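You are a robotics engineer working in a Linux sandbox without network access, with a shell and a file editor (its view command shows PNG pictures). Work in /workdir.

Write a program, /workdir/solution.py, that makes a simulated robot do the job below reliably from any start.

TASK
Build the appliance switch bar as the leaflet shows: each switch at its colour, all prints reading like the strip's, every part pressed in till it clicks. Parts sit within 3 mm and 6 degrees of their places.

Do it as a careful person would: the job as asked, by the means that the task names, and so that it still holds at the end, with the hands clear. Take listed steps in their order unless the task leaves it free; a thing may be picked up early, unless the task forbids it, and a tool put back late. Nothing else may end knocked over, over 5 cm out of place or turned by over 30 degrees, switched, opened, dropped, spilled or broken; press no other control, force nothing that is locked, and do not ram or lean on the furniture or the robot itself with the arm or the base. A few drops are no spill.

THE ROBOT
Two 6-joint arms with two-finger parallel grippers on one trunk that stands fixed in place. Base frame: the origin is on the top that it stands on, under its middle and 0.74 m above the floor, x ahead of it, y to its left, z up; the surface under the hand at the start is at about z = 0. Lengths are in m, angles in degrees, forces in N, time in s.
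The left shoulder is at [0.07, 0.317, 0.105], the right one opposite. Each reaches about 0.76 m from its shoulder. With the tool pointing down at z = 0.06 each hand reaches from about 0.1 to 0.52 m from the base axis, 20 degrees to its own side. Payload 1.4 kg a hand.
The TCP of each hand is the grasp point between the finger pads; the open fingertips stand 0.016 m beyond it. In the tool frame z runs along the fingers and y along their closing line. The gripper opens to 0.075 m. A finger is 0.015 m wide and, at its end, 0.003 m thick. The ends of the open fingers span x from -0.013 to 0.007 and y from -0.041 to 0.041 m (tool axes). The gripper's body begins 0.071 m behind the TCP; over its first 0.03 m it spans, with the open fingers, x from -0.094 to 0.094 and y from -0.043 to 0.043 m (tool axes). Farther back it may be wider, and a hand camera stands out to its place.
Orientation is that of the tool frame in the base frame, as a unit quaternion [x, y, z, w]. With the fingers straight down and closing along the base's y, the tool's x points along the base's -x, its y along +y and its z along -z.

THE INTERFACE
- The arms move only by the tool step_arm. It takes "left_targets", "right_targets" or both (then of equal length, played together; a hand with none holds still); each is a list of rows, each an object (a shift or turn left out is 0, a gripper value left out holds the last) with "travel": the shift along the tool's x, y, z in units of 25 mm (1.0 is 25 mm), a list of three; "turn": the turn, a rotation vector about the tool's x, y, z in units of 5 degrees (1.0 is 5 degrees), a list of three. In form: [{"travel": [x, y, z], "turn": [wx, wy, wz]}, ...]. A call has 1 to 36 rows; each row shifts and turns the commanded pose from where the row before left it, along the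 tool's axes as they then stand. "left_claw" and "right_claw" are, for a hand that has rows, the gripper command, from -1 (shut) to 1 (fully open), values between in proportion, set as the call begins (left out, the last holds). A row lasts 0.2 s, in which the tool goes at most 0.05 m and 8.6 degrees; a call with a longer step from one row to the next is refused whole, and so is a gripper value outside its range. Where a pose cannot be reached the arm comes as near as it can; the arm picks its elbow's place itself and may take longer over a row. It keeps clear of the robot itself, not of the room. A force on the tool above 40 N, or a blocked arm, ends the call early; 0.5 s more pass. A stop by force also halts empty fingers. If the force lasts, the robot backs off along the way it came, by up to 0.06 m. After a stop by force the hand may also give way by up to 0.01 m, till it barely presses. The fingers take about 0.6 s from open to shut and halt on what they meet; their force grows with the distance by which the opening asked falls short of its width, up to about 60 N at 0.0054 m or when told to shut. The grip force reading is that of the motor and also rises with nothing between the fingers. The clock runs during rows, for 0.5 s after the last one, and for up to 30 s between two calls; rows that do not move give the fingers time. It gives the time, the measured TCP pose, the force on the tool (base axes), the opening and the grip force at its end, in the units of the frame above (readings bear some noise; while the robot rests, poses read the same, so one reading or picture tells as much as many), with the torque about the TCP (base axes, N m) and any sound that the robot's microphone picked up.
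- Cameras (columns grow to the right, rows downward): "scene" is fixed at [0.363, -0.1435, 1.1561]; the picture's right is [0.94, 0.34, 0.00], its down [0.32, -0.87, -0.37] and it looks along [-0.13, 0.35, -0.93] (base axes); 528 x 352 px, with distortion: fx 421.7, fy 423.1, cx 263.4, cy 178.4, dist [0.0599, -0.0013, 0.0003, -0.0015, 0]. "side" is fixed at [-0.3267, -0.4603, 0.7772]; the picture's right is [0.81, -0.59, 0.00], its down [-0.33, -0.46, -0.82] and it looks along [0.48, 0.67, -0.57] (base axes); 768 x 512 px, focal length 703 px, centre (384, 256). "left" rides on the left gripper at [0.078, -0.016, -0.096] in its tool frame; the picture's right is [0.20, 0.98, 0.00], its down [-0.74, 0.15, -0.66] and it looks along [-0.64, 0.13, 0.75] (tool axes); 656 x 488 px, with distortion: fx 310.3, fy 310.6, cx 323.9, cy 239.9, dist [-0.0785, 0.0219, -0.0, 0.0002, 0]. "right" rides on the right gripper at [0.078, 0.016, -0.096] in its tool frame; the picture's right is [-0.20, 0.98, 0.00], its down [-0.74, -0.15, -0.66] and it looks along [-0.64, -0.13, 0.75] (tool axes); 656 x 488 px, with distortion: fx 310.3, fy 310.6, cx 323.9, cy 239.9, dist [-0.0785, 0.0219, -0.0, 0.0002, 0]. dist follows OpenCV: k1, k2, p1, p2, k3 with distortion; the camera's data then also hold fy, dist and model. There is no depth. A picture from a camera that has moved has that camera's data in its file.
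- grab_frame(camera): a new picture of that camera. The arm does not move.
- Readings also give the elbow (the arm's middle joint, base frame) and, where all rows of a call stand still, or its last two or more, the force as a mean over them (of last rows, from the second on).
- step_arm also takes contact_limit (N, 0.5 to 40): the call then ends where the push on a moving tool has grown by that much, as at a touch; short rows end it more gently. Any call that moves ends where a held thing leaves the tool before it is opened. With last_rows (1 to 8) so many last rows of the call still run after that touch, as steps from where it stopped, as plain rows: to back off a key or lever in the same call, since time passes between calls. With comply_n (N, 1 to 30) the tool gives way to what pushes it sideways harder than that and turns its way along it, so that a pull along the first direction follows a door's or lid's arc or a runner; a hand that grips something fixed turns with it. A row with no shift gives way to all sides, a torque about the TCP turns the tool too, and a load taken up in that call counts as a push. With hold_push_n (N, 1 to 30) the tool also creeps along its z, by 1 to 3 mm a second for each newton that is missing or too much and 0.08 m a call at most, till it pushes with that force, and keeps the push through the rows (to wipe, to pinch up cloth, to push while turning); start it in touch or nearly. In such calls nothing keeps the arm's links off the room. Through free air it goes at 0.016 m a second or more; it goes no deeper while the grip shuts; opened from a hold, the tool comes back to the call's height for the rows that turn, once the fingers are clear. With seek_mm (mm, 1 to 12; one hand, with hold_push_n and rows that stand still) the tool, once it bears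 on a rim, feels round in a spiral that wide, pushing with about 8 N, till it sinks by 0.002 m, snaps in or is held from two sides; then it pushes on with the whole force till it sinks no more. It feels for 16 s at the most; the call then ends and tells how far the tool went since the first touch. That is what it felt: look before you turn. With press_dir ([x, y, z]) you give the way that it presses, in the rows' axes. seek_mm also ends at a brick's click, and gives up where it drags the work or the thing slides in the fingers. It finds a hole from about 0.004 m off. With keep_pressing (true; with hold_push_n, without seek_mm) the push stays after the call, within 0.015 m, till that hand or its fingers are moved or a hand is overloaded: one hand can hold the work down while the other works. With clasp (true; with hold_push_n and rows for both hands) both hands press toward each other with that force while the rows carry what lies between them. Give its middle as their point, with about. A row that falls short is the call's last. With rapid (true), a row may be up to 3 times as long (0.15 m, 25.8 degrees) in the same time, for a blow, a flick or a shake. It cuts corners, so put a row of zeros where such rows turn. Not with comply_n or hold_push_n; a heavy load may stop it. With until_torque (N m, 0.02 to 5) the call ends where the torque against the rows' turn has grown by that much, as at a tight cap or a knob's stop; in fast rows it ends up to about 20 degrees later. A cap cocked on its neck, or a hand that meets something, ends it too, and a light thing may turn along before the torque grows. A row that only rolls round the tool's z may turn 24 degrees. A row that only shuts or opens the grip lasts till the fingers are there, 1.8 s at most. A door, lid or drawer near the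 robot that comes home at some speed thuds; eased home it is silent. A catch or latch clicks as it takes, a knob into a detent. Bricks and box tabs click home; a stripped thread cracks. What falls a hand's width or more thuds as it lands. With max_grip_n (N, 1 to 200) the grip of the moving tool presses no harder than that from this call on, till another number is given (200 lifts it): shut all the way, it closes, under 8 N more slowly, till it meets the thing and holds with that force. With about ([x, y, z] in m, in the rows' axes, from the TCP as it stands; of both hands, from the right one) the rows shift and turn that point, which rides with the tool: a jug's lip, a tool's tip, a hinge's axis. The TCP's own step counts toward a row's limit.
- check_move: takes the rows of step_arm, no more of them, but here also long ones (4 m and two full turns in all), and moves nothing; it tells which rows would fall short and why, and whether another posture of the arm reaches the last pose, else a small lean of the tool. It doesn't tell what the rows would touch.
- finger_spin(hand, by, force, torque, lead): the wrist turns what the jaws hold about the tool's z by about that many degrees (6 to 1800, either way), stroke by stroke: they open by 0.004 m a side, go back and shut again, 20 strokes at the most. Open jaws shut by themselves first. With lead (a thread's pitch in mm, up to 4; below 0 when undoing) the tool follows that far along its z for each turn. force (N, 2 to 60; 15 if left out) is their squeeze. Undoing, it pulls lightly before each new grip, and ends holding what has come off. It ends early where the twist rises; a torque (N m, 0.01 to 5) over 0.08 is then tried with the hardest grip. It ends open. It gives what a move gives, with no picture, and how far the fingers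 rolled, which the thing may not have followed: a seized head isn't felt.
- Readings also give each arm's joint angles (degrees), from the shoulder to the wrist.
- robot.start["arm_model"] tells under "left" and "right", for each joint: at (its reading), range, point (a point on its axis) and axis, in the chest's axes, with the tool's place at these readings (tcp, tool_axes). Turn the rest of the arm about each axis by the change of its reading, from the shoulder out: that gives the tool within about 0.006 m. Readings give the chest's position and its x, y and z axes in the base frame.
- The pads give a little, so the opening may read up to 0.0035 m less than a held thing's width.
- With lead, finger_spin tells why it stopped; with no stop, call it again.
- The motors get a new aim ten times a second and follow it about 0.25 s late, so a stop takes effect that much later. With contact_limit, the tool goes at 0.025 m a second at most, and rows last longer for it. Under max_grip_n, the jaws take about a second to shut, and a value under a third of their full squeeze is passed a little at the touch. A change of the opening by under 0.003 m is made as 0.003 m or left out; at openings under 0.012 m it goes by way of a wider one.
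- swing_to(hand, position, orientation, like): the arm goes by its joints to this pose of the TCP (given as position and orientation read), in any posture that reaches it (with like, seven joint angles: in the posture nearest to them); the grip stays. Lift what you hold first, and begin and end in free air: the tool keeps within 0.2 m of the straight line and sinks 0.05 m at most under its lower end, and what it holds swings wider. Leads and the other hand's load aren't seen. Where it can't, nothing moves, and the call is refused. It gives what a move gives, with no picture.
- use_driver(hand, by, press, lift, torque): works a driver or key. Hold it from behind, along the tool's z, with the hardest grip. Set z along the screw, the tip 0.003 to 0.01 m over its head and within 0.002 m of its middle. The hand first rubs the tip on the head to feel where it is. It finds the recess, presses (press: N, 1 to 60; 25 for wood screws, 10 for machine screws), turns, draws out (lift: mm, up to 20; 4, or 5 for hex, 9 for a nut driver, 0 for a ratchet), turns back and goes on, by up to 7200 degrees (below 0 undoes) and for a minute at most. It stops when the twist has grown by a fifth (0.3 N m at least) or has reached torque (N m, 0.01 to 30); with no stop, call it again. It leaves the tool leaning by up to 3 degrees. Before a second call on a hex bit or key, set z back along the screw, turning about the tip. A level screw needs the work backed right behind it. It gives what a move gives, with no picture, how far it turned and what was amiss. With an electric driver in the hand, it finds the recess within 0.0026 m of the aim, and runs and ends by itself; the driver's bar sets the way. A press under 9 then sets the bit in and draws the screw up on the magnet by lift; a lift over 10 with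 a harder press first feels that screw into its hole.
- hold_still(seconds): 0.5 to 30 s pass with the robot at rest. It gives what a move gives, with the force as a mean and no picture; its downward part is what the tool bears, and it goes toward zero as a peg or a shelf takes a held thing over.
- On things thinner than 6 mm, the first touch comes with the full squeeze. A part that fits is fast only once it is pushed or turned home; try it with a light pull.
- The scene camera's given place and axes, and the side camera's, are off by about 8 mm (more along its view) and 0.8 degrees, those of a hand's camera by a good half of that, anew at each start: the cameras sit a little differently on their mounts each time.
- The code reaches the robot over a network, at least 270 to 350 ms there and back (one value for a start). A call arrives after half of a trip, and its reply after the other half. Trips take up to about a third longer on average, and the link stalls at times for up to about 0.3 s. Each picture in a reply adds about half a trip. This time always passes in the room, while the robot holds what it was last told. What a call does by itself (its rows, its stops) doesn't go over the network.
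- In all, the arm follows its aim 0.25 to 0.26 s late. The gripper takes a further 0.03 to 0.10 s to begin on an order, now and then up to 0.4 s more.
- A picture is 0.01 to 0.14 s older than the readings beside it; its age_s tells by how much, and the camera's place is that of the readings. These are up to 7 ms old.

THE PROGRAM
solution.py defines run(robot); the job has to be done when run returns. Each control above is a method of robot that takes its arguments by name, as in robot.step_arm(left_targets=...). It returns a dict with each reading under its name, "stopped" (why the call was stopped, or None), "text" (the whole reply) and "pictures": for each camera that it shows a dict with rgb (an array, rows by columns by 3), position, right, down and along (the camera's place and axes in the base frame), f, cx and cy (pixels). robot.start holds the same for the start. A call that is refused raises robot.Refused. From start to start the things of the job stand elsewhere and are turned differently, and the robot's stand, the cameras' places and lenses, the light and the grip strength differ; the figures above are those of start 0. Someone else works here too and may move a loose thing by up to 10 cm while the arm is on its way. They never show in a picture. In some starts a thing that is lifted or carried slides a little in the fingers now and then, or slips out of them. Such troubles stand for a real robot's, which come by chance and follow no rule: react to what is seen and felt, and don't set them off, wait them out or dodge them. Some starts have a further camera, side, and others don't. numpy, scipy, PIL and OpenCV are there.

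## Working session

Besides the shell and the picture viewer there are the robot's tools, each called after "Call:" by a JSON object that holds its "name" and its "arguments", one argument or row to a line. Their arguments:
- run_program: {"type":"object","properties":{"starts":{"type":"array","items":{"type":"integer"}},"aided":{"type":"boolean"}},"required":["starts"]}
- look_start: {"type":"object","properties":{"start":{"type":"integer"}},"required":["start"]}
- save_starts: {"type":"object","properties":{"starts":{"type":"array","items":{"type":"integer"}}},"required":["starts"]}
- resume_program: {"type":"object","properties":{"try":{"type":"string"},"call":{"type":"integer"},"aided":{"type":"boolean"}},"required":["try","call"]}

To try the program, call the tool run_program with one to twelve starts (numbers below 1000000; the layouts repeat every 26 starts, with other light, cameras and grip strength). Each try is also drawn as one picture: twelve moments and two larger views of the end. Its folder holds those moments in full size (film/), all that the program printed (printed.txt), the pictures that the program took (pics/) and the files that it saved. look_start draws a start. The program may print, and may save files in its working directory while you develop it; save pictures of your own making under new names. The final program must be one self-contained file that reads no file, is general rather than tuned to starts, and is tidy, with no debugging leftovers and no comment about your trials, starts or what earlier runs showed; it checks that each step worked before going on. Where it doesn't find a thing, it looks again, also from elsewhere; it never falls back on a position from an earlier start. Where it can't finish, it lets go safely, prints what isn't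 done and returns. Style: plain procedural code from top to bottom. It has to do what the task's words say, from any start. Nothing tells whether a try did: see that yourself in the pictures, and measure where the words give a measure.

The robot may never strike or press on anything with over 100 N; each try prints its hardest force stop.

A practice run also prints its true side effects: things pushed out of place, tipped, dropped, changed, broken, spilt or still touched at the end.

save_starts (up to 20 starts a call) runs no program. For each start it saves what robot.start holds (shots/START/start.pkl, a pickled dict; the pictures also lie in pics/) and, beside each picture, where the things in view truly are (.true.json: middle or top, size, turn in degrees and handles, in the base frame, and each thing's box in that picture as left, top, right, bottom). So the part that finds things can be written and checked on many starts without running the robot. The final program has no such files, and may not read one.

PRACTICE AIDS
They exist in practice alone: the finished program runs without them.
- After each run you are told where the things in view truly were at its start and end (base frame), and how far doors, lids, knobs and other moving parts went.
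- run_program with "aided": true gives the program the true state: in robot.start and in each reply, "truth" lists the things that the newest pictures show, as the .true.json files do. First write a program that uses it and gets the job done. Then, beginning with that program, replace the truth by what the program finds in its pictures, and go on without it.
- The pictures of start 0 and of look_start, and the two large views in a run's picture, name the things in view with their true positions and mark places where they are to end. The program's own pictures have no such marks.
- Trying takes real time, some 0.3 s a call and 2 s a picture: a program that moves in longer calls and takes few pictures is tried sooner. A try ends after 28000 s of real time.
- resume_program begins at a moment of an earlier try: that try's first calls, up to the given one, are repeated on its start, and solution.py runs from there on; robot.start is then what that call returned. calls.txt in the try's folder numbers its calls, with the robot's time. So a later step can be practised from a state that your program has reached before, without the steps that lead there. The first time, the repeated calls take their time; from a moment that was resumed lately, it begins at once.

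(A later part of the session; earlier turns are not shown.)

```bash
cd /workdir; cat src/6_handling.py src/7_job.py
```

```text
# ---------------------------------------------------------------- picking up and setting down

def is_empty(hand):
    return hand.width < max(hand.grasp.width - 9, 3)


def check_hold(hand, leeway=(0.4, 0.3, 0.4, 0.4, 0.5, 0.4), must_see=True):
    """Looks how the part sits in the fingers, where it may have slid."""
    part, view = hand.held, look(hand)
    if is_empty(hand):
        raise Trouble("the part has left the fingers")
    shape, screens, pads = SHAPES[part.kind], screens_for(view, part), view.tool @ shift(0, 0, 10)
    steady = align(view, shape, part.pose, pads, leeway, screens)
    slid = fit(view, shape, part.pose, pads, (3, 0.8, 3, 1.5, 6, 1.5), screens, 0.72)
    is_telling = part.kind not in FRAMES or not is_edge_on(view, slid.pose)
    result = slid if is_telling and slid.score > steady.score + 0.1 else steady
    dbg('  hold %.2f %.2f' % (steady.score, slid.score), 'n', result.count, 'w %.1f' % hand.width, untwist(inv(part.pose) @ result.pose))
    if result.score >= (0.2 if part.kind == "grommet" else 0.45):
        part.pose = result.pose
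        if part.kind in MODULES:
            read_module(view, part, screens)
        hand.grip = inv(view.tool) @ part.pose
        hand.grip[1, 3] *= part.kind != "grommet"
    elif must_see:
        raise Trouble("the part is not seen in the fingers")
    return view


def look_again(hand, part):
    """A close look before touching a part. Gives the view, or None if what it shows calls for a new plan."""
    before, kind, view = part.pose, part.kind, look(hand)
    there = refit(view, part, 0.35)
    dbg('  refit', there, '%.2f' % part.score, part.kind, untwist(inv(before) @ part.pose))
    if there is not None:
        there = reconsider(view, part, part.score * there) or there
    if there is False:
        forget(part)
    notice(view, part)
    if there is None:
        raise Trouble("the part is out of sight")
    change = untwist(inv(before) @ part.pose)
    return view if there and part.kind == kind and norm(change[:3]) < 7 and norm(change[3:]) < 12 else None


def pick_up(hand, part, grasp):
    call_on(hand)
    approach(hand, part.pose @ grasp.tool, grasp.opening)
    view = look_again(hand, part)
    if view is None:
        return
    tool = part.pose @ grasp.tool @ view.bias
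    glide(hand, tool)
    dbg('  arrive', tool_at(hand, hand.q)[:3, 3] - tool[:3, 3], 'dq', hand.q - hand.aim, 'q', hand.q.round(), 'gap', clearance(hand, hand.q[None], faces(surroundings(hand, part)), hand.width), job.reading[hand.name + '_contact_force'])
    if settle(hand, tool, 1.2) > 3:
        raise Trouble("the fingers did not get round the part")
    set_fingers(hand, 0, max_grip_n=40 if part.kind == "grommet" else 55)
    dbg('  grip', tool_at(hand, hand.q)[:3, 3] - tool[:3, 3], 'w %.1f' % hand.width, 'of', grasp.width, job.reading[hand.name + '_grasp_force'])
    hand.held, hand.grasp, hand.source, hand.tries, part.misses = part, grasp, tool @ inv(view.bias), 0, 0
    hand.grip = inv(tool_at(hand, hand.q) @ inv(view.bias)) @ part.pose
    hand.grip = shift(0, -(hand.grip @ grasp.tool)[1, 3], 0) @ hand.grip
    glide(hand, raised(tool, 18))
    check_hold(hand, (1.2, 0.7, 1.2, 1, 1, 1))


def let_go(hand, width, straight_back=0):
    """Opens the fingers and backs off."""
    hand.held.pose = tool_at(hand, hand.q) @ hand.grip
    hand.held = None
    set_fingers(hand, width)
    if straight_back:
        glide(hand, tool_at(hand, hand.q) @ shift(0, 0, -straight_back))
    glide(hand, hover_over(tool_at(hand, hand.q)))


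def push_over(frame):
    """Pushes a frame that stands on its long edge over, so that its faces change places. Gives the hand that did it."""
    move = 42 * frame.pose[:3, 2] * (1, 1, 0)
    spot = frame.pose[:3, 3] - move / 2 + (0, 0, 15)
    for _, hand, tool in touches(shift(*spot), any_leans(), 0, frame, [move, move / 2])[:1]:
        dbg('PUSH OVER', hand.name, spot, move)
        call_on(hand)
        approach(hand, tool, 0)
        for goal in (tool, shift(*move) @ tool, shift(*move) @ hover_over(tool)):
            glide(hand, goal)
        return hand
    raise Trouble("the frame can't be pushed over")


def set_down(hand, pose):
    part = hand.held
    approach(hand, pose @ inv(hand.grip))
    view = check_hold(hand, must_see=False)
    notice(view)
    if distance(faces(surroundings(hand)), carry(pose, SHAPES[part.kind].skin)).min() < -3:
        raise Trouble("the place is taken")
    pose = min((pose, pose @ turn("z", 180)), key=lambda each: norm(each - part.pose))
    tool = pose @ inv(hand.grip) @ view.bias
    glide(hand, tool)
    dbg('  down', tool_at(hand, hand.q)[:3, 3] - tool[:3, 3], job.reading[hand.name + '_contact_force'])
    hand.tries += 1
    if settle(hand, tool, 3) > 7 and hand.tries < 5:
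        raise Trouble("the part did not get to its place")
    let_go(hand, hand.grasp.opening, 20 * topples(part, pose))
    if topples(part, pose):
        hand = push_over(part) if part.kind in FRAMES else hand
        forget(part)
        set_fingers(hand, 75)
        notice(look(hand))


def put_back(hand):
    """Sets the held part down where it came from, or as far above that as it now needs."""
    planes, points = faces(surroundings(hand)), carry(hand.source, load_points(hand))
    height = max(0, -points[:, 2].min())
    while height < 40 and distance(planes, points + (0, 0, height)).min() < -1.5:
        height += 1
    set_down(hand, raised(hand.source @ hand.grip, height))


def shove(part):
    """Slides a part that the fingers can't get round along the bench, and looks where it has got to."""
    hand, tool, move = choose_shove(part)
    dbg('SHOVE', part.kind, part.pose[:3, 3], hand.name, move)
    call_on(hand)
    approach(hand, tool, 0)
    before, view = part.pose, look_again(hand, part)
    if view is not None:
        tool = shift(*(part.pose - before)[:2, 3], 0) @ tool @ view.bias
        glide(hand, tool)
        if settle(hand, tool, 1.5) > 4:
            raise Trouble("the fingers did not get behind the part")
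        part.pose, part.misses = shift(*move * 40 / norm(move)) @ part.pose, 0
        glide(hand, shift(*move) @ tool, 0.15)
        glide(hand, shift(*0.9 * move) @ hover_over(tool))
        set_fingers(hand, 75)
        look_again(hand, part)


# ---------------------------------------------------------------- fitting

def count_fitted():
    return sum(part.fitted for part in job.parts)


def has_clicked():
    return job.clicks > count_fitted()


def line_up(hand, pose, tip):
    """Brings the held part to a pose, by pictures that show both it and the bar."""
    reach = 120 if hand.held.kind in FRAMES else 0 if hand.held.kind == "grommet" else 19
    for attempt in range(5):
        view = look(hand) if hand.held.kind == "grommet" else check_hold(hand)
        tool = pose @ inv(hand.grip) @ view.bias
        error = untwist(inv(pose @ shift(*tip)) @ hand.held.pose @ shift(*tip))
        dbg('  line', np.round(error, 1).tolist(), view.placed)
        if abs(error[5]) > 90 and reach:
            raise Trouble("the print runs the other way")
        worst = max(norm(error[:2]), abs(error[2]) / 3, abs(np.radians(error[5])) * reach)
        if attempt == 4 or view.placed and worst < 0.7:
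            return
        if norm(error[:3]) > 3 or norm(error[3:5]) > 2:
            glide(hand, tool)
            settle(hand, tool, 0.7)
        else:
            nudge(hand, carry(hand.grip, tip), -pose[:3, :3] @ error[:3] * (1, 1, 0.5), error[5] * (reach > 0))


def push_till_click(hand, most):
    """Pushes down on what the hand touches, harder and harder till one more part has clicked, and eases off."""
    anchor(hand)
    start = tool_at(hand, hand.aim)
    for depth in range(5, 55, 5):
        if has_clicked() or job.reading[hand.name + "_contact_force"][2] > most:
            break
        glide(hand, raised(start, -depth))
        dbg('   push', depth, 'f %.1f' % job.reading[hand.name + "_contact_force"][2], 'moved', tool_at(hand, hand.q)[:3, 3] - start[:3, 3])
    glide(hand, start, 0.15, lead=0)


def feel_for_opening(hand):
    down = -tool_at(hand, hand.q)[2, :3]
    step(hand, [np.eye(4)] * 3, hold_push_n=6, seek_mm=4, press_dir=down.tolist())
    hand.anchored = False


def lower(hand, seat, depth, feel):
    """Lowers the lined-up part into its seat. Where it stands on a rim it is not forced but lifted again."""
    start, read = tool_at(hand, hand.aim), tool_at(hand, hand.q)
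    level = read[2, 3] - (hand.held.pose[2, 3] - seat[2, 3])
    for height in (depth - 10, -1) if depth > 15 else (-1,):
        glide(hand, raised(start, level + height - read[2, 3]), 0.15)
        blocked = level + height + (5.5 if hand.held.kind == "grommet" else 4)
        dbg('   enter', height, 'reached %.1f' % (tool_at(hand, hand.q)[2, 3] - level), (tool_at(hand, hand.q) - read)[:2, 3], job.reading[hand.name + '_contact_force'])
        if feel and tool_at(hand, hand.q)[2, 3] > blocked:
            feel_for_opening(hand)
            dbg('   SEEK reached %.1f' % (tool_at(hand, hand.q)[2, 3] - level), (tool_at(hand, hand.q) - read)[:2, 3], job.reading[hand.name + '_contact_force'])
            start = raised(tool_at(hand, hand.q), start[2, 3] - tool_at(hand, hand.q)[2, 3])
        if tool_at(hand, hand.q)[2, 3] > blocked and not has_clicked():
            dbg('   BLOCKED')
            glide(hand, start)
            return False
    return True


def insert(hand, seat):
    """Puts the held part into its seat, pushes it and lets go."""
    part = hand.held
    depth = {"grommet": STEM + 2, "grid": 7, "plate": 13}.get(part.kind, BODY)
    approach(hand, seat @ inv(hand.grip))
    hand.tries += 1
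    if part.kind == "grommet":
        check_hold(hand, (1, 0.5, 1, 1, 3, 1))
    for attempt in range(3):
        aside = job.random.normal(0, 0.8 if part.kind == "grommet" else 0.3, 2) * (attempt > 0)
        line_up(hand, shift(*aside, depth + 3) @ seat, (0, 0, -depth * (part.kind not in FRAMES)))
        if lower(hand, seat, depth, part.kind in FRAMES or part.kind in MODULES and attempt == 2):
            push_till_click(hand, 19)
            dbg('  FITTED', part.kind, job.clicks, 'of', count_fitted() + 1)
            return let_go(hand, hand.grasp.width + 5)
    raise Trouble("the part did not go in")


def is_in_seat(hand, part, seat):
    view = look(hand)
    result = fit(view, SHAPES[part.kind], seat, seat, (2, 2, 4, 3, 3, 3), screens_for(view, part))
    error = untwist(inv(seat) @ result.pose)
    dbg('  SEATED', part.kind, job.clicks, '%.2f' % result.score, error)
    seen = result.score > (0.3 if part.kind == "grommet" else 0.5)
    return seen and norm(error[:2]) < 3 and error[2] < 5 and norm(error[3:5]) < 10


def press(part, seat, along):
    """Presses a part that is in its seat with the fingertips, on either side of any opening or rocker."""
    sizes = {"grommet": (CAP, 0), "grid": (GRID_THICK, 41), "plate": (PLATE_THICK, 46)}
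    top, width = sizes.get(part.kind, (FLANGE, 30.5))
    spin, tilt = lattice(np.arange(0, 360, 180 if width else 15), (0, -10, 10, -20, 20)).T
    for _, hand, tool in touches(seat @ shift(along, 0, top + 1.5), turn("z", spin) @ turn("y", tilt), width, part)[:1]:
        dbg('PRESS', part.kind, along)
        call_on(hand)
        approach(hand, tool, width)
        tool = tool @ look(hand).bias
        glide(hand, raised(tool, 4))
        settle(hand, raised(tool, 4), 1)
        glide(hand, raised(tool, -1))
        push_till_click(hand, 25)
        rise(hand)


def rise(hand):
    """Gets a hand that is near the work clear of it."""
    tool = tool_at(hand, hand.q)
    if tool[2, 3] < 90:
        goals = [goal for goal in (hover_over(tool), raised(tool, 35)) if slack(joints_for(hand, goal)) > -3]
        if goals:
            glide(hand, goals[0])
        else:
            follow(hand, [hand.q - (0, 7, 0, 0, 0, 0)], 0.5)


# ---------------------------------------------------------------- the job

def next_part(seats):
    """The handiest loose part for one of the open seats, and that seat's index."""
    held = [hand.held for hand in job.hands.values() if hand.held is not None]
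    pairs = []
    for part in held or job.parts:
        for index, (kind, seat) in enumerate(seats):
            if not part.fitted and (part.kind == kind or part.kind == "module" and kind in MODULES):
                bother = 250 * part.failures - 500 * (part.pose[2, 2] > 0.9) + 800 * (part.kind != kind)
                pairs.append((norm((part.pose - seat)[:3, 3]) + bother, index, part))
    if pairs:
        return min(pairs, key=lambda pair: pair[0])[1:]
    return (0, held[0]) if held else None


def find_part(seats):
    """Like next_part, but looks round while a part is missing, and doubts first the unsure colours and then all."""
    kind = seats[0][0]

    def nothing_to_seek():
        all_known = kind in MODULES and sum(part.kind in MODULES for part in job.parts) >= len(SLOTS)
        return all_known or next_part(seats) is not None

    for doubted in (LEGIBLE - 1, LEGIBLE, 0):
        explore(nothing_to_seek, fallen=kind)
        if next_part(seats) is not None:
            break
        for part in job.parts:
            if part.kind in MODULES and not part.fitted and part.evidence <= doubted:
                part.kind, part.evidence = "module", LEGIBLE - 1
    return next_part(seats)


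def recover(hand):
    """After trouble: rises clear and, if the part has left the fingers, looks for it."""
    for _ in range(3):
        try:
            set_fingers(hand, 0 if hand.held else hand.width)
            place = tool_at(hand, hand.q)[:3, 3]
            if hand.held is None or not is_empty(hand):
                return rise(hand)
            forget(hand.held)
            hand.held, kind, count = None, hand.held.kind, len(job.parts)
            rise(hand)
            set_fingers(hand, 75)
            notice(look(hand))
            return any(explore(lambda: len(job.parts) > count, around, kind) for around in (place, None))
        except Trouble as trouble:
            dbg('TROUBLE in recovery', trouble)
            continue


def take(part, plan):
    """Picks the part up or, where that keeps failing, moves it to where it is easier."""
    hand, grasp = choose_grasp(part, plan)
    part.misses += 1
    if part.misses > (1 if hand is None else 4) and part.kind not in FRAMES and (hand is None or part.misses % 2):
        shove(part)
    elif hand is None:
        dbg('NOGRASP', part.kind, part.pose[:3, 3], part.failures)
        part.failures += 1
    else:
        dbg('PICK', part.kind, 'at', part.pose[:3, 3], hand.name, 'cost', grasp.cost, 'from', -grasp.tool[:3, 2], 'x', grasp.tool[:3, 0])
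        pick_up(hand, part, grasp)


def bring(hand, plan, kind):
    """Brings the held part to its seat, or else to where it can be taken better."""
    part = hand.held
    is_right = part.kind == kind and (kind not in MODULES or part.evidence == LEGIBLE)
    place = choose_place(hand, plan, is_right and hand.tries < 2)
    if place is None:
        dbg('PUT BACK')
        part.failures += 1
        return put_back(hand)
    pose = plan.poses[place]
    dbg('PLACE', part.kind, pose[:3, 3], pose[2, :3], plan.is_seat[place], part.evidence)
    if not plan.is_seat[place]:
        return set_down(hand, pose)
    insert(hand, pose)
    if not has_clicked() and is_in_seat(hand, part, pose):
        for along in (0, 70, -70) if part.kind in FRAMES else (0, 0):
            if not has_clicked():
                press(part, pose, along)
        # A frame looks alike from both sides, but clicks only one way up.
        part.upside_down = part.kind in FRAMES and not has_clicked()
    if not has_clicked():
        raise Trouble("the part did not click")
    part.pose, part.fitted = pose, True
    job.clicks = count_fitted()


def fill(seats):
    """Fits a part to each of the seats, given as (kind, pose), and takes those off the list."""
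    for _ in range(20 + 20 * len(seats)):
        part = None
        try:
            found = find_part(seats)
            if found is None:
                break
            index, part = found
            kind, seat = seats[index]
            plan = make_plan(part, seat)
            if all(hand.held is None for hand in job.hands.values()):
                take(part, plan)
            for hand in job.hands.values():
                if hand.held is part:
                    bring(hand, plan, kind)
        except Trouble as trouble:
            dbg('TROUBLE', trouble)
            if part is not None:
                part.failures += 1
            for hand in job.hands.values():
                if hand.held is not None or np.abs(hand.q - hand.aside).max() > 5:
                    recover(hand)
        if part is not None and part.fitted:
            del seats[index]
        elif part is not None and part.failures > 6 and all(hand.held is None for hand in job.hands.values()):
            forget(part)
        if not seats:
            return
    raise Trouble("no %s could be fitted" % seats[0][0])


def switch_slots():
    """The slot of each colour, as the strip shows."""
    hand = job.hands["left"]
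    for x in (-60, 60, 0, -90, 90, None):
        votes = np.array([[seen.count(colour) for seen in job.strip] for colour in COLOURS])
        slots = votes.argmax(1)
        if len(set(slots)) == len(COLOURS) and (votes.max(1) > 2 * (votes.sum(1) - votes.max(1)) + 1).all():
            return slots
        if x is not None and reach_any(hand, job.random.permutation(viewpoints(hand, (x, -42, 18), (170, 210))[:30])):
            look(hand)
    raise Trouble("the strip could not be read")


def leave():
    """Sets down whatever is still held and takes the hands clear."""
    for hand in job.hands.values():
        for _ in range(4):
            try:
                if hand.held is not None:
                    put_back(hand)
                if np.abs(hand.q - hand.aside).max() > 5:
                    rise(hand)
                    travel(hand, hand.aside, 75)
            except Trouble:
                recover(hand)


def run(robot):
    to_do = ["grommets", "grid frame", "switches", "fuses", "face plate"]
    try:
        get_ready(robot)
        explore(lambda: len(job.parts) >= 12)
        slots, top = switch_slots(), BOX_TOP + 8.8
        dbg(slots, [''.join(v[0] for v in votes) for votes in job.strip]); _parts()
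        for seats in ([("grommet", shift(x, 0, FLOOR)) for x in (-60, 60)],
                      [("grid", shift(0, 0, BOX_TOP + 0.6))],
                      [(colour, shift(SLOTS[slot], 0, top)) for colour, slot in zip(COLOURS, slots)],
                      [("fuse", shift(x, 0, top)) for x in np.delete(SLOTS, slots)],
                      [("plate", shift(0, 0, top))]):
            fill(seats)
            del to_do[0]
    except Trouble as trouble:
        print("Not done, as %s: %s." % (trouble, ", ".join(to_do)))
    leave()
```

Call:
{"name": "run_program", "arguments": {
  "starts": [208,209,210,211,212,213,214,215,216,217,218,219]
}}

```text
start 208: the program ran to its end; ended at 1210 s after 602 calls; force stops 0; side effects: none; picture: runs/052_start208/film.png
truly, at the start (base frame, m): cable grommet middle [0.185, 0.033, 0.008], turned 79.0 degrees; cable grommet middle [0.432, -0.024, 0.008], turned 90.0 degrees; grid frame middle [0.42, 0.465, 0.017], turned -90.0 degrees; red oven switch module middle [0.191, 0.104, 0.012], turned -147.0 degrees; blue fridge switch module middle [0.323, 0.581, 0.012], turned 138.0 degrees; green washer switch module middle [0.203, 0.317, 0.012], turned 142.0 degrees; yellow hood switch module middle [0.181, 0.491, 0.012], turned 23.0 degrees; fuse module middle [0.257, 0.553, 0.012], turned -120.0 degrees; fuse module middle [0.4, 0.696, 0.012], turned 71.0 degrees; fuse module middle [0.306, -0.003, 0.012], turned 74.0 degrees; fuse module middle [0.442, 0.626, 0.012], turned -115.0 degrees; clip-on face plate middle [0.42, 0.155, 0.017], turned -90.0 degrees; red tap valve middle [0.415, -0.25, 0.035], turned -90.0 degrees; cross handle middle [0.33, -0.265, 0.007], turned -100.0 degrees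; blue tap valve middle [0.415, -0.18, 0.035], turned -90.0 degrees; leaflet middle [0.584, -0.3, 0.133], turned -90.0 degrees
truly, at the end (base frame, m): cable grommet middle [0.285, 0.25, 0.024], turned 135.0 degrees; grid frame middle [0.285, 0.31, 0.053], turned -90.0 degrees; red oven switch module middle [0.285, 0.401, 0.053], turned -90.0 degrees; blue fridge switch module middle [0.285, 0.349, 0.053], turned -90.0 degrees; green washer switch module middle [0.285, 0.297, 0.053], turned -90.0 degrees; yellow hood switch module middle [0.285, 0.245, 0.053], turned -90.0 degrees; fuse module middle [0.285, 0.323, 0.052], turned -90.0 degrees; fuse module middle [0.285, 0.375, 0.052], turned -90.0 degrees; fuse module middle [0.285, 0.219, 0.052], turned -90.0 degrees; fuse module middle [0.285, 0.271, 0.052], turned -90.0 degrees; clip-on face plate middle [0.285, 0.31, 0.062], turned -90.0 degrees; pillar base ring middle [0.245, -0.275, 0.004], turned -90.0 degrees; cross handle middle [0.33, -0.265, 0.007], turned -100.0 degrees; spout bush middle [0.33, -0.175, 0.011], turned -90.0 degrees; red tap valve middle [0.415, -0.25, 0.035], turned -90.0 degrees; valve shroud middle [0.255, -0.125, 0.017], turned -90.0 degrees

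start 209: the program ran to its end; ended at 1340 s after 655 calls; force stops 0; side effects: none; picture: runs/052_start209/film.png
truly, at the start (base frame, m): cable grommet middle [0.262, 0.1, 0.008], turned -168.0 degrees; cable grommet middle [0.325, 0.075, 0.008], turned -125.0 degrees; grid frame middle [0.42, 0.465, 0.017], turned -90.0 degrees; red oven switch module middle [0.29, -0.001, 0.012], turned 60.0 degrees; blue fridge switch module middle [0.143, 0.67, 0.012], turned -72.0 degrees; green washer switch module middle [0.252, 0.576, 0.012], turned -7.0 degrees; yellow hood switch module middle [0.449, 0.665, 0.012], turned -102.0 degrees; fuse module middle [0.163, 0.379, 0.012], turned 7.0 degrees; fuse module middle [0.208, 0.509, 0.012], turned 174.0 degrees; fuse module middle [0.106, 0.042, 0.012], turned 71.0 degrees; fuse module middle [0.263, 0.642, 0.012], turned -89.0 degrees; clip-on face plate middle [0.42, 0.155, 0.017], turned -90.0 degrees; red tap valve middle [0.415, -0.25, 0.035], turned -90.0 degrees; cross handle middle [0.33, -0.265, 0.007], turned -100.0 degrees; blue tap valve middle [0.415, -0.18, 0.035], turned -90.0 degrees; spout bush middle [0.33, -0.175, 0.011], turned -90.0 degrees
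truly, at the end (base frame, m): cable grommet middle [0.285, 0.25, 0.024], turned -106.0 degrees; cable grommet middle [0.285, 0.37, 0.024], turned -76.0 degrees; grid frame middle [0.285, 0.31, 0.053], turned -90.0 degrees; red oven switch module middle [0.285, 0.401, 0.053], turned -90.0 degrees; blue fridge switch module middle [0.285, 0.349, 0.053], turned -90.0 degrees; green washer switch module middle [0.285, 0.297, 0.053], turned -90.0 degrees; yellow hood switch module middle [0.285, 0.245, 0.053], turned -90.0 degrees; fuse module middle [0.285, 0.323, 0.052], turned -90.0 degrees; fuse module middle [0.285, 0.271, 0.052], turned -90.0 degrees; fuse module middle [0.285, 0.219, 0.052], turned -90.0 degrees; fuse module middle [0.285, 0.375, 0.052], turned -90.0 degrees; clip-on face plate middle [0.285, 0.31, 0.062], turned -90.0 degrees; pillar base ring middle [0.245, -0.275, 0.004], turned -90.0 degrees; cross handle middle [0.33, -0.265, 0.007], turned -100.0 degrees; blue index button middle [0.245, -0.2, 0.008], turned -90.0 degrees; spout bush middle [0.33, -0.175, 0.011], turned -90.0 degrees

start 210: the program ran to its end; ended at 1215 s after 591 calls; force stops 0; side effects: none; picture: runs/052_start210/film.png
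truly, at the start (base frame, m): cable grommet middle [0.419, -0.044, 0.008], turned 18.0 degrees; cable grommet middle [0.204, 0.244, 0.008], turned -14.0 degrees; grid frame middle [0.42, 0.465, 0.017], turned -90.0 degrees; red oven switch module middle [0.338, 0.13, 0.012], turned 166.0 degrees; blue fridge switch module middle [0.341, 0.672, 0.012], turned 82.0 degrees; green washer switch module middle [0.36, 0.293, 0.012], turned -1.0 degrees; yellow hood switch module middle [0.135, 0.545, 0.012], turned -68.0 degrees; fuse module middle [0.254, 0.635, 0.012], turned 158.0 degrees; fuse module middle [0.268, 0.52, 0.012], turned 73.0 degrees; fuse module middle [0.089, 0.153, 0.012], turned -4.0 degrees; fuse module middle [0.338, 0.562, 0.012], turned -152.0 degrees; clip-on face plate middle [0.42, 0.155, 0.017], turned -90.0 degrees; red tap valve middle [0.415, -0.25, 0.035], turned -90.0 degrees; cross handle middle [0.33, -0.265, 0.007], turned -100.0 degrees; blue tap valve middle [0.415, -0.18, 0.035], turned -90.0 degrees; spout bush middle [0.33, -0.175, 0.011], turned -90.0 degrees
truly, at the end (base frame, m): cable grommet middle [0.285, 0.37, 0.024], turned 63.0 degrees; cable grommet middle [0.285, 0.25, 0.024], turned -29.0 degrees; grid frame middle [0.285, 0.31, 0.053], turned -90.0 degrees; red oven switch module middle [0.285, 0.401, 0.053], turned -90.0 degrees; blue fridge switch module middle [0.285, 0.349, 0.053], turned -90.0 degrees; green washer switch module middle [0.285, 0.297, 0.053], turned -90.0 degrees; yellow hood switch module middle [0.285, 0.245, 0.053], turned -90.0 degrees; fuse module middle [0.285, 0.271, 0.052], turned -90.0 degrees; fuse module middle [0.285, 0.375, 0.052], turned -90.0 degrees; fuse module middle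 [0.285, 0.219, 0.052], turned -90.0 degrees; fuse module middle [0.285, 0.323, 0.052], turned -90.0 degrees; clip-on face plate middle [0.285, 0.31, 0.062], turned -90.0 degrees; pillar base ring middle [0.245, -0.275, 0.004], turned -90.0 degrees; cross handle middle [0.33, -0.265, 0.007], turned -100.0 degrees; blue index button middle [0.245, -0.2, 0.008], turned -90.0 degrees; spout bush middle [0.33, -0.175, 0.011], turned -90.0 degrees

start 211: the program ran to its end; ended at 1230 s after 634 calls; force stops 0; side effects: none; picture: runs/052_start211/film.png
truly, at the start (base frame, m): cable grommet middle [0.18, 0.111, 0.008], turned 8.0 degrees; cable grommet middle [0.254, -0.013, 0.008], turned 10.0 degrees; grid frame middle [0.42, 0.465, 0.017], turned -90.0 degrees; red oven switch module middle [0.291, 0.13, 0.012], turned 80.0 degrees; blue fridge switch module middle [0.051, 0.562, 0.012], turned 119.0 degrees; green washer switch module middle [0.2, 0.336, 0.012], turned -13.0 degrees; yellow hood switch module middle [0.33, 0.751, 0.012], turned -166.0 degrees; fuse module middle [0.175, 0.661, 0.012], turned 168.0 degrees; fuse module middle [0.169, 0.569, 0.012], turned 130.0 degrees; fuse module middle [0.341, 0.033, 0.012], turned -93.0 degrees; fuse module middle [0.342, 0.622, 0.012], turned -158.0 degrees; clip-on face plate middle [0.42, 0.155, 0.017], turned -90.0 degrees; red tap valve middle [0.415, -0.25, 0.035], turned -90.0 degrees; cross handle middle [0.33, -0.265, 0.007], turned -100.0 degrees; blue tap valve middle [0.415, -0.18, 0.035], turned -90.0 degrees; spout bush middle [0.33, -0.175, 0.011], turned -90.0 degrees
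truly, at the end (base frame, m): cable grommet middle [0.285, 0.25, 0.024], turned 69.0 degrees; cable grommet middle [0.285, 0.37, 0.024], turned -89.0 degrees; grid frame middle [0.285, 0.31, 0.053], turned -90.0 degrees; red oven switch module middle [0.285, 0.401, 0.053], turned -90.0 degrees; blue fridge switch module middle [0.285, 0.349, 0.053], turned -90.0 degrees; green washer switch module middle [0.285, 0.297, 0.053], turned -90.0 degrees; yellow hood switch module middle [0.285, 0.245, 0.053], turned -90.0 degrees; fuse module middle [0.285, 0.323, 0.052], turned -90.0 degrees; fuse module middle [0.285, 0.375, 0.052], turned -90.0 degrees; fuse module middle [0.285, 0.219, 0.052], turned -90.0 degrees; fuse module middle [0.285, 0.271, 0.052], turned -90.0 degrees; clip-on face plate middle [0.285, 0.31, 0.062], turned -90.0 degrees; pillar base ring middle [0.245, -0.275, 0.004], turned -90.0 degrees; cross handle middle [0.33, -0.265, 0.007], turned -100.0 degrees; blue index button middle [0.245, -0.2, 0.008], turned -90.0 degrees; spout bush middle [0.33, -0.175, 0.011], turned -90.0 degrees

start 212: the program ran to its end; ended at 1233 s after 590 calls; force stops 0; side effects: none; picture: runs/052_start212/film.png
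truly, at the start (base frame, m): cable grommet middle [0.215, 0.381, 0.008], turned -118.0 degrees; cable grommet middle [0.389, -0.072, 0.008], turned -177.0 degrees; grid frame middle [0.42, 0.465, 0.017], turned -90.0 degrees; red oven switch module middle [0.118, 0.121, 0.012], turned -117.0 degrees; blue fridge switch module middle [0.282, 0.601, 0.012], turned 69.0 degrees; green washer switch module middle [0.231, 0.679, 0.012], turned -75.0 degrees; yellow hood switch module middle [0.25, 0.537, 0.012], turned -83.0 degrees; fuse module middle [0.334, 0.696, 0.012], turned -30.0 degrees; fuse module middle [0.201, 0.284, 0.012], turned 74.0 degrees; fuse module middle [0.26, 0.043, 0.012], turned 173.0 degrees; fuse module middle [0.14, 0.473, 0.012], turned -128.0 degrees; clip-on face plate middle [0.42, 0.155, 0.017], turned -90.0 degrees; red tap valve middle [0.415, -0.25, 0.035], turned -90.0 degrees; cross handle middle [0.33, -0.265, 0.007], turned -100.0 degrees; blue tap valve middle [0.415, -0.18, 0.035], turned -90.0 degrees; spout bush middle [0.33, -0.175, 0.011], turned -90.0 degrees
truly, at the end (base frame, m): cable grommet middle [0.285, 0.37, 0.024], turned -117.0 degrees; cable grommet middle [0.285, 0.25, 0.024], turned -135.0 degrees; grid frame middle [0.285, 0.31, 0.053], turned -90.0 degrees; red oven switch module middle [0.285, 0.401, 0.053], turned -90.0 degrees; blue fridge switch module middle [0.285, 0.349, 0.053], turned -90.0 degrees; green washer switch module middle [0.285, 0.297, 0.053], turned -90.0 degrees; yellow hood switch module middle [0.285, 0.245, 0.053], turned -90.0 degrees; fuse module middle [0.285, 0.323, 0.052], turned -90.0 degrees; fuse module middle [0.285, 0.219, 0.052], turned -90.0 degrees; fuse module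 middle [0.285, 0.271, 0.052], turned -90.0 degrees; fuse module middle [0.285, 0.375, 0.052], turned -90.0 degrees; clip-on face plate middle [0.285, 0.31, 0.062], turned -90.0 degrees; pillar base ring middle [0.245, -0.275, 0.004], turned -90.0 degrees; cross handle middle [0.33, -0.265, 0.007], turned -100.0 degrees; blue index button middle [0.245, -0.2, 0.008], turned -90.0 degrees; spout bush middle [0.33, -0.175, 0.011], turned -90.0 degrees

start 213: the program ran to its end; ended at 1340 s after 675 calls; force stops 0; side effects: none; picture: runs/052_start213/film.png
truly, at the start (base frame, m): cable grommet middle [0.147, 0.09, 0.008], turned -5.0 degrees; cable grommet middle [0.09, -0.164, 0.008], turned -85.0 degrees; grid frame middle [0.42, 0.265, 0.017], turned -90.0 degrees; red oven switch module middle [0.103, 0.022, 0.012], turned -117.0 degrees; blue fridge switch module middle [0.211, 0.454, 0.012], turned 26.0 degrees; green washer switch module middle [0.126, 0.206, 0.012], turned 88.0 degrees; yellow hood switch module middle [0.262, 0.336, 0.012], turned -68.0 degrees; fuse module middle [0.359, 0.142, 0.012], turned -170.0 degrees; fuse module middle [0.333, 0.39, 0.012], turned 63.0 degrees; fuse module middle [0.426, -0.288, 0.012], turned 74.0 degrees; fuse module middle [0.21, 0.193, 0.012], turned -10.0 degrees; clip-on face plate middle [0.42, -0.045, 0.017], turned -90.0 degrees; blue tap valve middle [0.415, -0.38, 0.035], turned -90.0 degrees; spout bush middle [0.33, -0.375, 0.011], turned -90.0 degrees; valve shroud middle [0.255, -0.325, 0.017], turned -90.0 degrees; red tap valve middle [0.415, -0.45, 0.035], turned -90.0 degrees
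truly, at the end (base frame, m): cable grommet middle [0.285, 0.05, 0.024], turned 161.0 degrees; cable grommet middle [0.285, 0.17, 0.024], turned 141.0 degrees; grid frame middle [0.285, 0.11, 0.053], turned -90.0 degrees; red oven switch module middle [0.285, 0.201, 0.053], turned -90.0 degrees; blue fridge switch module middle [0.285, 0.149, 0.053], turned -90.0 degrees; green washer switch module middle [0.285, 0.097, 0.053], turned -90.0 degrees; yellow hood switch module middle [0.285, 0.045, 0.053], turned -90.0 degrees; fuse module middle [0.285, 0.071, 0.052], turned -90.0 degrees; fuse module middle [0.285, 0.175, 0.052], turned -90.0 degrees; fuse module middle [0.285, 0.019, 0.052], turned -90.0 degrees; fuse module middle [0.285, 0.123, 0.052], turned -90.0 degrees; clip-on face plate middle [0.285, 0.11, 0.062], turned -90.0 degrees; valve shroud middle [0.255, -0.325, 0.017], turned -90.0 degrees; spout bush middle [0.33, -0.375, 0.011], turned -90.0 degrees; blue index button middle [0.245, -0.4, 0.008], turned -90.0 degrees; blue tap valve middle [0.415, -0.38, 0.035], turned -90.0 degrees

start 214: the program ran to its end; ended at 1300 s after 597 calls; force stops 0; side effects: none; picture: runs/052_start214/film.png
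truly, at the start (base frame, m): cable grommet middle [0.321, 0.098, 0.008], turned -81.0 degrees; cable grommet middle [0.109, -0.083, 0.008], turned -51.0 degrees; grid frame middle [0.42, 0.465, 0.017], turned -90.0 degrees; red oven switch module middle [0.173, 0.207, 0.012], turned 10.0 degrees; blue fridge switch module middle [0.191, 0.418, 0.012], turned 154.0 degrees; green washer switch module middle [0.36, 0.262, 0.012], turned 179.0 degrees; yellow hood switch module middle [0.156, 0.603, 0.012], turned -175.0 degrees; fuse module middle [0.32, 0.526, 0.012], turned 46.0 degrees; fuse module middle [0.259, 0.605, 0.012], turned -47.0 degrees; fuse module middle [0.179, 0.05, 0.012], turned -88.0 degrees; fuse module middle [0.179, 0.504, 0.012], turned -110.0 degrees; clip-on face plate middle [0.42, 0.155, 0.017], turned -90.0 degrees; red tap valve middle [0.415, -0.25, 0.035], turned -90.0 degrees; cross handle middle [0.33, -0.265, 0.007], turned -100.0 degrees; blue tap valve middle [0.415, -0.18, 0.035], turned -90.0 degrees; spout bush middle [0.33, -0.175, 0.011], turned -90.0 degrees
truly, at the end (base frame, m): cable grommet middle [0.285, 0.25, 0.024], turned -49.0 degrees; cable grommet middle [0.285, 0.37, 0.024], turned 101.0 degrees; grid frame middle [0.285, 0.31, 0.053], turned -90.0 degrees; red oven switch module middle [0.285, 0.401, 0.053], turned -90.0 degrees; blue fridge switch module middle [0.285, 0.349, 0.053], turned -90.0 degrees; green washer switch module middle [0.285, 0.297, 0.053], turned -90.0 degrees; yellow hood switch module middle [0.285, 0.245, 0.053], turned -90.0 degrees; fuse module middle [0.285, 0.375, 0.052], turned -90.0 degrees; fuse module middle [0.285, 0.271, 0.052], turned -90.0 degrees; fuse module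 middle [0.285, 0.219, 0.052], turned -90.0 degrees; fuse module middle [0.285, 0.323, 0.052], turned -90.0 degrees; clip-on face plate middle [0.285, 0.31, 0.062], turned -90.0 degrees; pillar base ring middle [0.245, -0.275, 0.004], turned -90.0 degrees; cross handle middle [0.33, -0.265, 0.007], turned -100.0 degrees; blue index button middle [0.245, -0.2, 0.008], turned -90.0 degrees; spout bush middle [0.33, -0.175, 0.011], turned -90.0 degrees

start 215: the program ran to its end; ended at 1239 s after 590 calls; force stops 0; side effects: none; picture: runs/052_start215/film.png
truly, at the start (base frame, m): cable grommet middle [0.212, 0.182, 0.008], turned 98.0 degrees; cable grommet middle [0.082, 0.097, 0.008], turned -16.0 degrees; grid frame middle [0.42, 0.465, 0.017], turned -90.0 degrees; red oven switch module middle [0.359, -0.028, 0.012], turned -122.0 degrees; blue fridge switch module middle [0.268, 0.696, 0.012], turned -44.0 degrees; green washer switch module middle [0.368, 0.645, 0.012], turned -81.0 degrees; yellow hood switch module middle [0.132, 0.685, 0.012], turned 159.0 degrees; fuse module middle [0.337, 0.533, 0.012], turned 155.0 degrees; fuse module middle [0.188, 0.408, 0.012], turned 46.0 degrees; fuse module middle [0.366, 0.247, 0.012], turned 103.0 degrees; fuse module middle [0.157, 0.578, 0.012], turned 134.0 degrees; clip-on face plate middle [0.42, 0.155, 0.017], turned -90.0 degrees; red tap valve middle [0.415, -0.25, 0.035], turned -90.0 degrees; cross handle middle [0.33, -0.265, 0.007], turned -100.0 degrees; blue tap valve middle [0.415, -0.18, 0.035], turned -90.0 degrees; spout bush middle [0.33, -0.175, 0.011], turned -90.0 degrees
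truly, at the end (base frame, m): cable grommet middle [0.285, 0.25, 0.024], turned 101.0 degrees; cable grommet middle [0.285, 0.37, 0.024], turned 119.0 degrees; grid frame middle [0.285, 0.31, 0.053], turned -90.0 degrees; red oven switch module middle [0.285, 0.401, 0.053], turned -90.0 degrees; blue fridge switch module middle [0.285, 0.349, 0.053], turned -90.0 degrees; green washer switch module middle [0.285, 0.297, 0.053], turned -90.0 degrees; yellow hood switch module middle [0.285, 0.245, 0.053], turned -90.0 degrees; fuse module middle [0.285, 0.271, 0.052], turned -90.0 degrees; fuse module middle [0.285, 0.375, 0.052], turned -90.0 degrees; fuse module middle [0.285, 0.219, 0.052], turned -90.0 degrees; fuse module middle [0.285, 0.323, 0.052], turned -90.0 degrees; clip-on face plate middle [0.285, 0.31, 0.062], turned -90.0 degrees; pillar base ring middle [0.245, -0.275, 0.004], turned -90.0 degrees; cross handle middle [0.33, -0.265, 0.007], turned -100.0 degrees; blue index button middle [0.245, -0.2, 0.008], turned -90.0 degrees; spout bush middle [0.33, -0.175, 0.011], turned -90.0 degrees

start 216: the program ran to its end; ended at 1222 s after 582 calls; force stops 0; side effects: none; picture: runs/052_start216/film.png
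truly, at the start (base frame, m): cable grommet middle [0.183, -0.241, 0.008], turned 28.0 degrees; cable grommet middle [0.196, -0.108, 0.008], turned 169.0 degrees; grid frame middle [0.42, 0.265, 0.017], turned -90.0 degrees; red oven switch module middle [0.155, 0.057, 0.012], turned 167.0 degrees; blue fridge switch module middle [0.286, 0.506, 0.012], turned 109.0 degrees; green washer switch module middle [0.241, 0.381, 0.012], turned -94.0 degrees; yellow hood switch module middle [0.242, 0.303, 0.012], turned -119.0 degrees; fuse module middle [0.202, 0.231, 0.012], turned 29.0 degrees; fuse module middle [0.364, 0.239, 0.012], turned 30.0 degrees; fuse module middle [0.081, -0.105, 0.012], turned 143.0 degrees; fuse module middle [0.228, 0.511, 0.012], turned 5.0 degrees; clip-on face plate middle [0.42, -0.045, 0.017], turned -90.0 degrees; blue tap valve middle [0.415, -0.38, 0.035], turned -90.0 degrees; spout bush middle [0.33, -0.375, 0.011], turned -90.0 degrees; valve shroud middle [0.255, -0.325, 0.017], turned -90.0 degrees; red tap valve middle [0.415, -0.45, 0.035], turned -90.0 degrees
truly, at the end (base frame, m): cable grommet middle [0.285, 0.17, 0.024], turned 74.0 degrees; cable grommet middle [0.285, 0.05, 0.024], turned -133.0 degrees; grid frame middle [0.285, 0.11, 0.053], turned -90.0 degrees; red oven switch module middle [0.285, 0.201, 0.053], turned -90.0 degrees; blue fridge switch module middle [0.285, 0.149, 0.053], turned -90.0 degrees; green washer switch module middle [0.285, 0.097, 0.053], turned -90.0 degrees; yellow hood switch module middle [0.285, 0.045, 0.053], turned -90.0 degrees; fuse module middle [0.285, 0.175, 0.052], turned -90.0 degrees; fuse module middle [0.285, 0.071, 0.052], turned -90.0 degrees; fuse module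 middle [0.285, 0.123, 0.052], turned -90.0 degrees; fuse module middle [0.285, 0.019, 0.052], turned -90.0 degrees; clip-on face plate middle [0.285, 0.11, 0.062], turned -90.0 degrees; valve shroud middle [0.255, -0.325, 0.017], turned -90.0 degrees; spout bush middle [0.33, -0.375, 0.011], turned -90.0 degrees; blue index button middle [0.245, -0.4, 0.008], turned -90.0 degrees; blue tap valve middle [0.415, -0.38, 0.035], turned -90.0 degrees

start 217: the program ran to its end; ended at 1194 s after 590 calls; force stops 0; side effects: none; picture: runs/052_start217/film.png
truly, at the start (base frame, m): cable grommet middle [0.187, 0.005, 0.008], turned -140.0 degrees; cable grommet middle [0.416, -0.024, 0.008], turned -14.0 degrees; grid frame middle [0.42, 0.465, 0.017], turned -90.0 degrees; red oven switch module middle [0.137, 0.09, 0.012], turned 72.0 degrees; blue fridge switch module middle [0.332, 0.513, 0.012], turned 110.0 degrees; green washer switch module middle [0.09, 0.486, 0.012], turned 33.0 degrees; yellow hood switch module middle [0.302, 0.719, 0.012], turned -141.0 degrees; fuse module middle [0.203, 0.276, 0.012], turned -129.0 degrees; fuse module middle [0.277, 0.592, 0.012], turned 167.0 degrees; fuse module middle [0.298, 0.129, 0.012], turned 21.0 degrees; fuse module middle [0.208, 0.47, 0.012], turned 174.0 degrees; clip-on face plate middle [0.42, 0.155, 0.017], turned -90.0 degrees; red tap valve middle [0.415, -0.25, 0.035], turned -90.0 degrees; cross handle middle [0.33, -0.265, 0.007], turned -100.0 degrees; blue tap valve middle [0.415, -0.18, 0.035], turned -90.0 degrees; spout bush middle [0.33, -0.175, 0.011], turned -90.0 degrees
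truly, at the end (base frame, m): cable grommet middle [0.285, 0.25, 0.024], turned -78.0 degrees; cable grommet middle [0.285, 0.37, 0.024], turned 31.0 degrees; grid frame middle [0.285, 0.31, 0.053], turned -90.0 degrees; red oven switch module middle [0.285, 0.401, 0.053], turned -90.0 degrees; blue fridge switch module middle [0.285, 0.349, 0.053], turned -90.0 degrees; green washer switch module middle [0.285, 0.297, 0.053], turned -90.0 degrees; yellow hood switch module middle [0.285, 0.245, 0.053], turned -90.0 degrees; fuse module middle [0.285, 0.271, 0.052], turned -90.0 degrees; fuse module middle [0.285, 0.375, 0.052], turned -90.0 degrees; fuse module middle [0.285, 0.219, 0.052], turned -90.0 degrees; fuse module middle [0.285, 0.323, 0.052], turned -90.0 degrees; clip-on face plate middle [0.285, 0.31, 0.062], turned -90.0 degrees; pillar base ring middle [0.245, -0.275, 0.004], turned -90.0 degrees; cross handle middle [0.33, -0.265, 0.007], turned -100.0 degrees; blue index button middle [0.245, -0.2, 0.008], turned -90.0 degrees; spout bush middle [0.33, -0.175, 0.011], turned -90.0 degrees

start 218: the program ran to its end; ended at 1208 s after 592 calls; force stops 0; side effects: none; picture: runs/052_start218/film.png
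truly, at the start (base frame, m): cable grommet middle [0.28, 0.032, 0.008], turned -111.0 degrees; cable grommet middle [0.196, 0.202, 0.008], turned -129.0 degrees; grid frame middle [0.42, 0.465, 0.017], turned -90.0 degrees; red oven switch module middle [0.267, 0.125, 0.012], turned -75.0 degrees; blue fridge switch module middle [0.357, 0.646, 0.012], turned -50.0 degrees; green washer switch module middle [0.199, 0.494, 0.012], turned -7.0 degrees; yellow hood switch module middle [0.236, 0.636, 0.012], turned -64.0 degrees; fuse module middle [0.357, 0.718, 0.012], turned 165.0 degrees; fuse module middle [0.053, 0.487, 0.012], turned 68.0 degrees; fuse module middle [0.424, -0.086, 0.012], turned -86.0 degrees; fuse module middle [0.131, 0.723, 0.012], turned 24.0 degrees; clip-on face plate middle [0.42, 0.155, 0.017], turned -90.0 degrees; red tap valve middle [0.415, -0.25, 0.035], turned -90.0 degrees; cross handle middle [0.33, -0.265, 0.007], turned -100.0 degrees; blue tap valve middle [0.415, -0.18, 0.035], turned -90.0 degrees; spout bush middle [0.33, -0.175, 0.011], turned -90.0 degrees
truly, at the end (base frame, m): cable grommet middle [0.285, 0.37, 0.024], turned -67.0 degrees; cable grommet middle [0.285, 0.25, 0.024], turned -113.0 degrees; grid frame middle [0.285, 0.31, 0.053], turned -90.0 degrees; red oven switch module middle [0.285, 0.401, 0.053], turned -90.0 degrees; blue fridge switch module middle [0.285, 0.349, 0.053], turned -90.0 degrees; green washer switch module middle [0.285, 0.297, 0.053], turned -90.0 degrees; yellow hood switch module middle [0.285, 0.245, 0.053], turned -90.0 degrees; fuse module middle [0.285, 0.271, 0.052], turned -90.0 degrees; fuse module middle [0.285, 0.375, 0.052], turned -90.0 degrees; fuse module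 middle [0.285, 0.219, 0.052], turned -90.0 degrees; fuse module middle [0.285, 0.323, 0.052], turned -90.0 degrees; clip-on face plate middle [0.285, 0.31, 0.062], turned -90.0 degrees; pillar base ring middle [0.245, -0.275, 0.004], turned -90.0 degrees; cross handle middle [0.33, -0.265, 0.007], turned -100.0 degrees; blue index button middle [0.245, -0.2, 0.008], turned -90.0 degrees; spout bush middle [0.33, -0.175, 0.011], turned -90.0 degrees

start 219: the program ran to its end; ended at 1408 s after 701 calls; force stops 0; side effects: none; picture: runs/052_start219/film.png
truly, at the start (base frame, m): cable grommet middle [0.351, -0.124, 0.008], turned -108.0 degrees; cable grommet middle [0.321, -0.008, 0.008], turned -79.0 degrees; grid frame middle [0.42, 0.465, 0.017], turned -90.0 degrees; red oven switch module middle [0.219, 0.095, 0.012], turned -127.0 degrees; blue fridge switch module middle [0.31, 0.601, 0.012], turned 63.0 degrees; green washer switch module middle [0.365, 0.47, 0.012], turned -128.0 degrees; yellow hood switch module middle [0.036, 0.628, 0.012], turned -68.0 degrees; fuse module middle [0.391, 0.702, 0.012], turned 146.0 degrees; fuse module middle [0.088, 0.546, 0.012], turned -8.0 degrees; fuse module middle [0.203, -0.067, 0.012], turned -92.0 degrees; fuse module middle [0.131, 0.387, 0.012], turned -63.0 degrees; clip-on face plate middle [0.42, 0.155, 0.017], turned -90.0 degrees; red tap valve middle [0.415, -0.25, 0.035], turned -90.0 degrees; cross handle middle [0.33, -0.265, 0.007], turned -100.0 degrees; blue tap valve middle [0.415, -0.18, 0.035], turned -90.0 degrees; spout bush middle [0.33, -0.175, 0.011], turned -90.0 degrees
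truly, at the end (base frame, m): cable grommet middle [0.285, 0.37, 0.024], turned -63.0 degrees; cable grommet middle [0.285, 0.25, 0.024], turned -36.0 degrees; grid frame middle [0.285, 0.31, 0.053], turned -90.0 degrees; red oven switch module middle [0.285, 0.401, 0.053], turned -90.0 degrees; blue fridge switch module middle [0.285, 0.349, 0.053], turned -90.0 degrees; green washer switch module middle [0.285, 0.297, 0.053], turned -90.0 degrees; yellow hood switch module middle [0.285, 0.245, 0.053], turned -90.0 degrees; fuse module middle [0.285, 0.323, 0.052], turned -90.0 degrees; fuse module middle [0.285, 0.375, 0.052], turned -90.0 degrees; fuse module middle [0.285, 0.219, 0.052], turned -90.0 degrees; fuse module middle [0.285, 0.271, 0.052], turned -90.0 degrees; clip-on face plate middle [0.285, 0.31, 0.062], turned -91.0 degrees; pillar base ring middle [0.245, -0.275, 0.004], turned -90.0 degrees; cross handle middle [0.33, -0.265, 0.007], turned -100.0 degrees; blue index button middle [0.245, -0.2, 0.008], turned -90.0 degrees; spout bush middle [0.33, -0.175, 0.011], turned -90.0 degrees
```

```bash
cd /workdir; cp solution.py final_052.py; for s in runs/052_*; do echo $s: $(wc -c < $s/printed.txt) $(cat $s/printed.txt | head -3); done; ls runs/052_start208; head -20 runs/052_start208/calls.txt | cut -c1-250; ls runs/052_start208/film
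```

```text
runs/052_start208: 0
runs/052_start209: 0
runs/052_start210: 0
runs/052_start211: 0
runs/052_start212: 0
runs/052_start213: 0
runs/052_start214: 0
runs/052_start215: 0
runs/052_start216: 0
runs/052_start217: 0
runs/052_start218: 0
runs/052_start219: 0
calls.txt
film
film.png
pics
printed.txt
solution.py
1 0.9 s swing_to
2 5.8 s step_arm
3 7.0 s swing_to
4 9.8 s step_arm
5 10.2 s grab_frame
6 11.5 s check_move
7 15.3 s step_arm
8 15.6 s grab_frame
9 16.4 s check_move
10 19.9 s step_arm
11 20.3 s grab_frame
12 21.0 s check_move
13 25.0 s step_arm
14 25.4 s grab_frame
15 26.1 s check_move
16 29.1 s step_arm
17 29.4 s grab_frame
18 30.1 s check_move
19 33.2 s step_arm
20 33.5 s grab_frame
00_0s.png
01_33s.png
02_80s.png
03_123s.png
04_179s.png
05_288s.png
06_400s.png
07_620s.png
08_728s.png
09_852s.png
10_1049s.png
11_1210s.png
```

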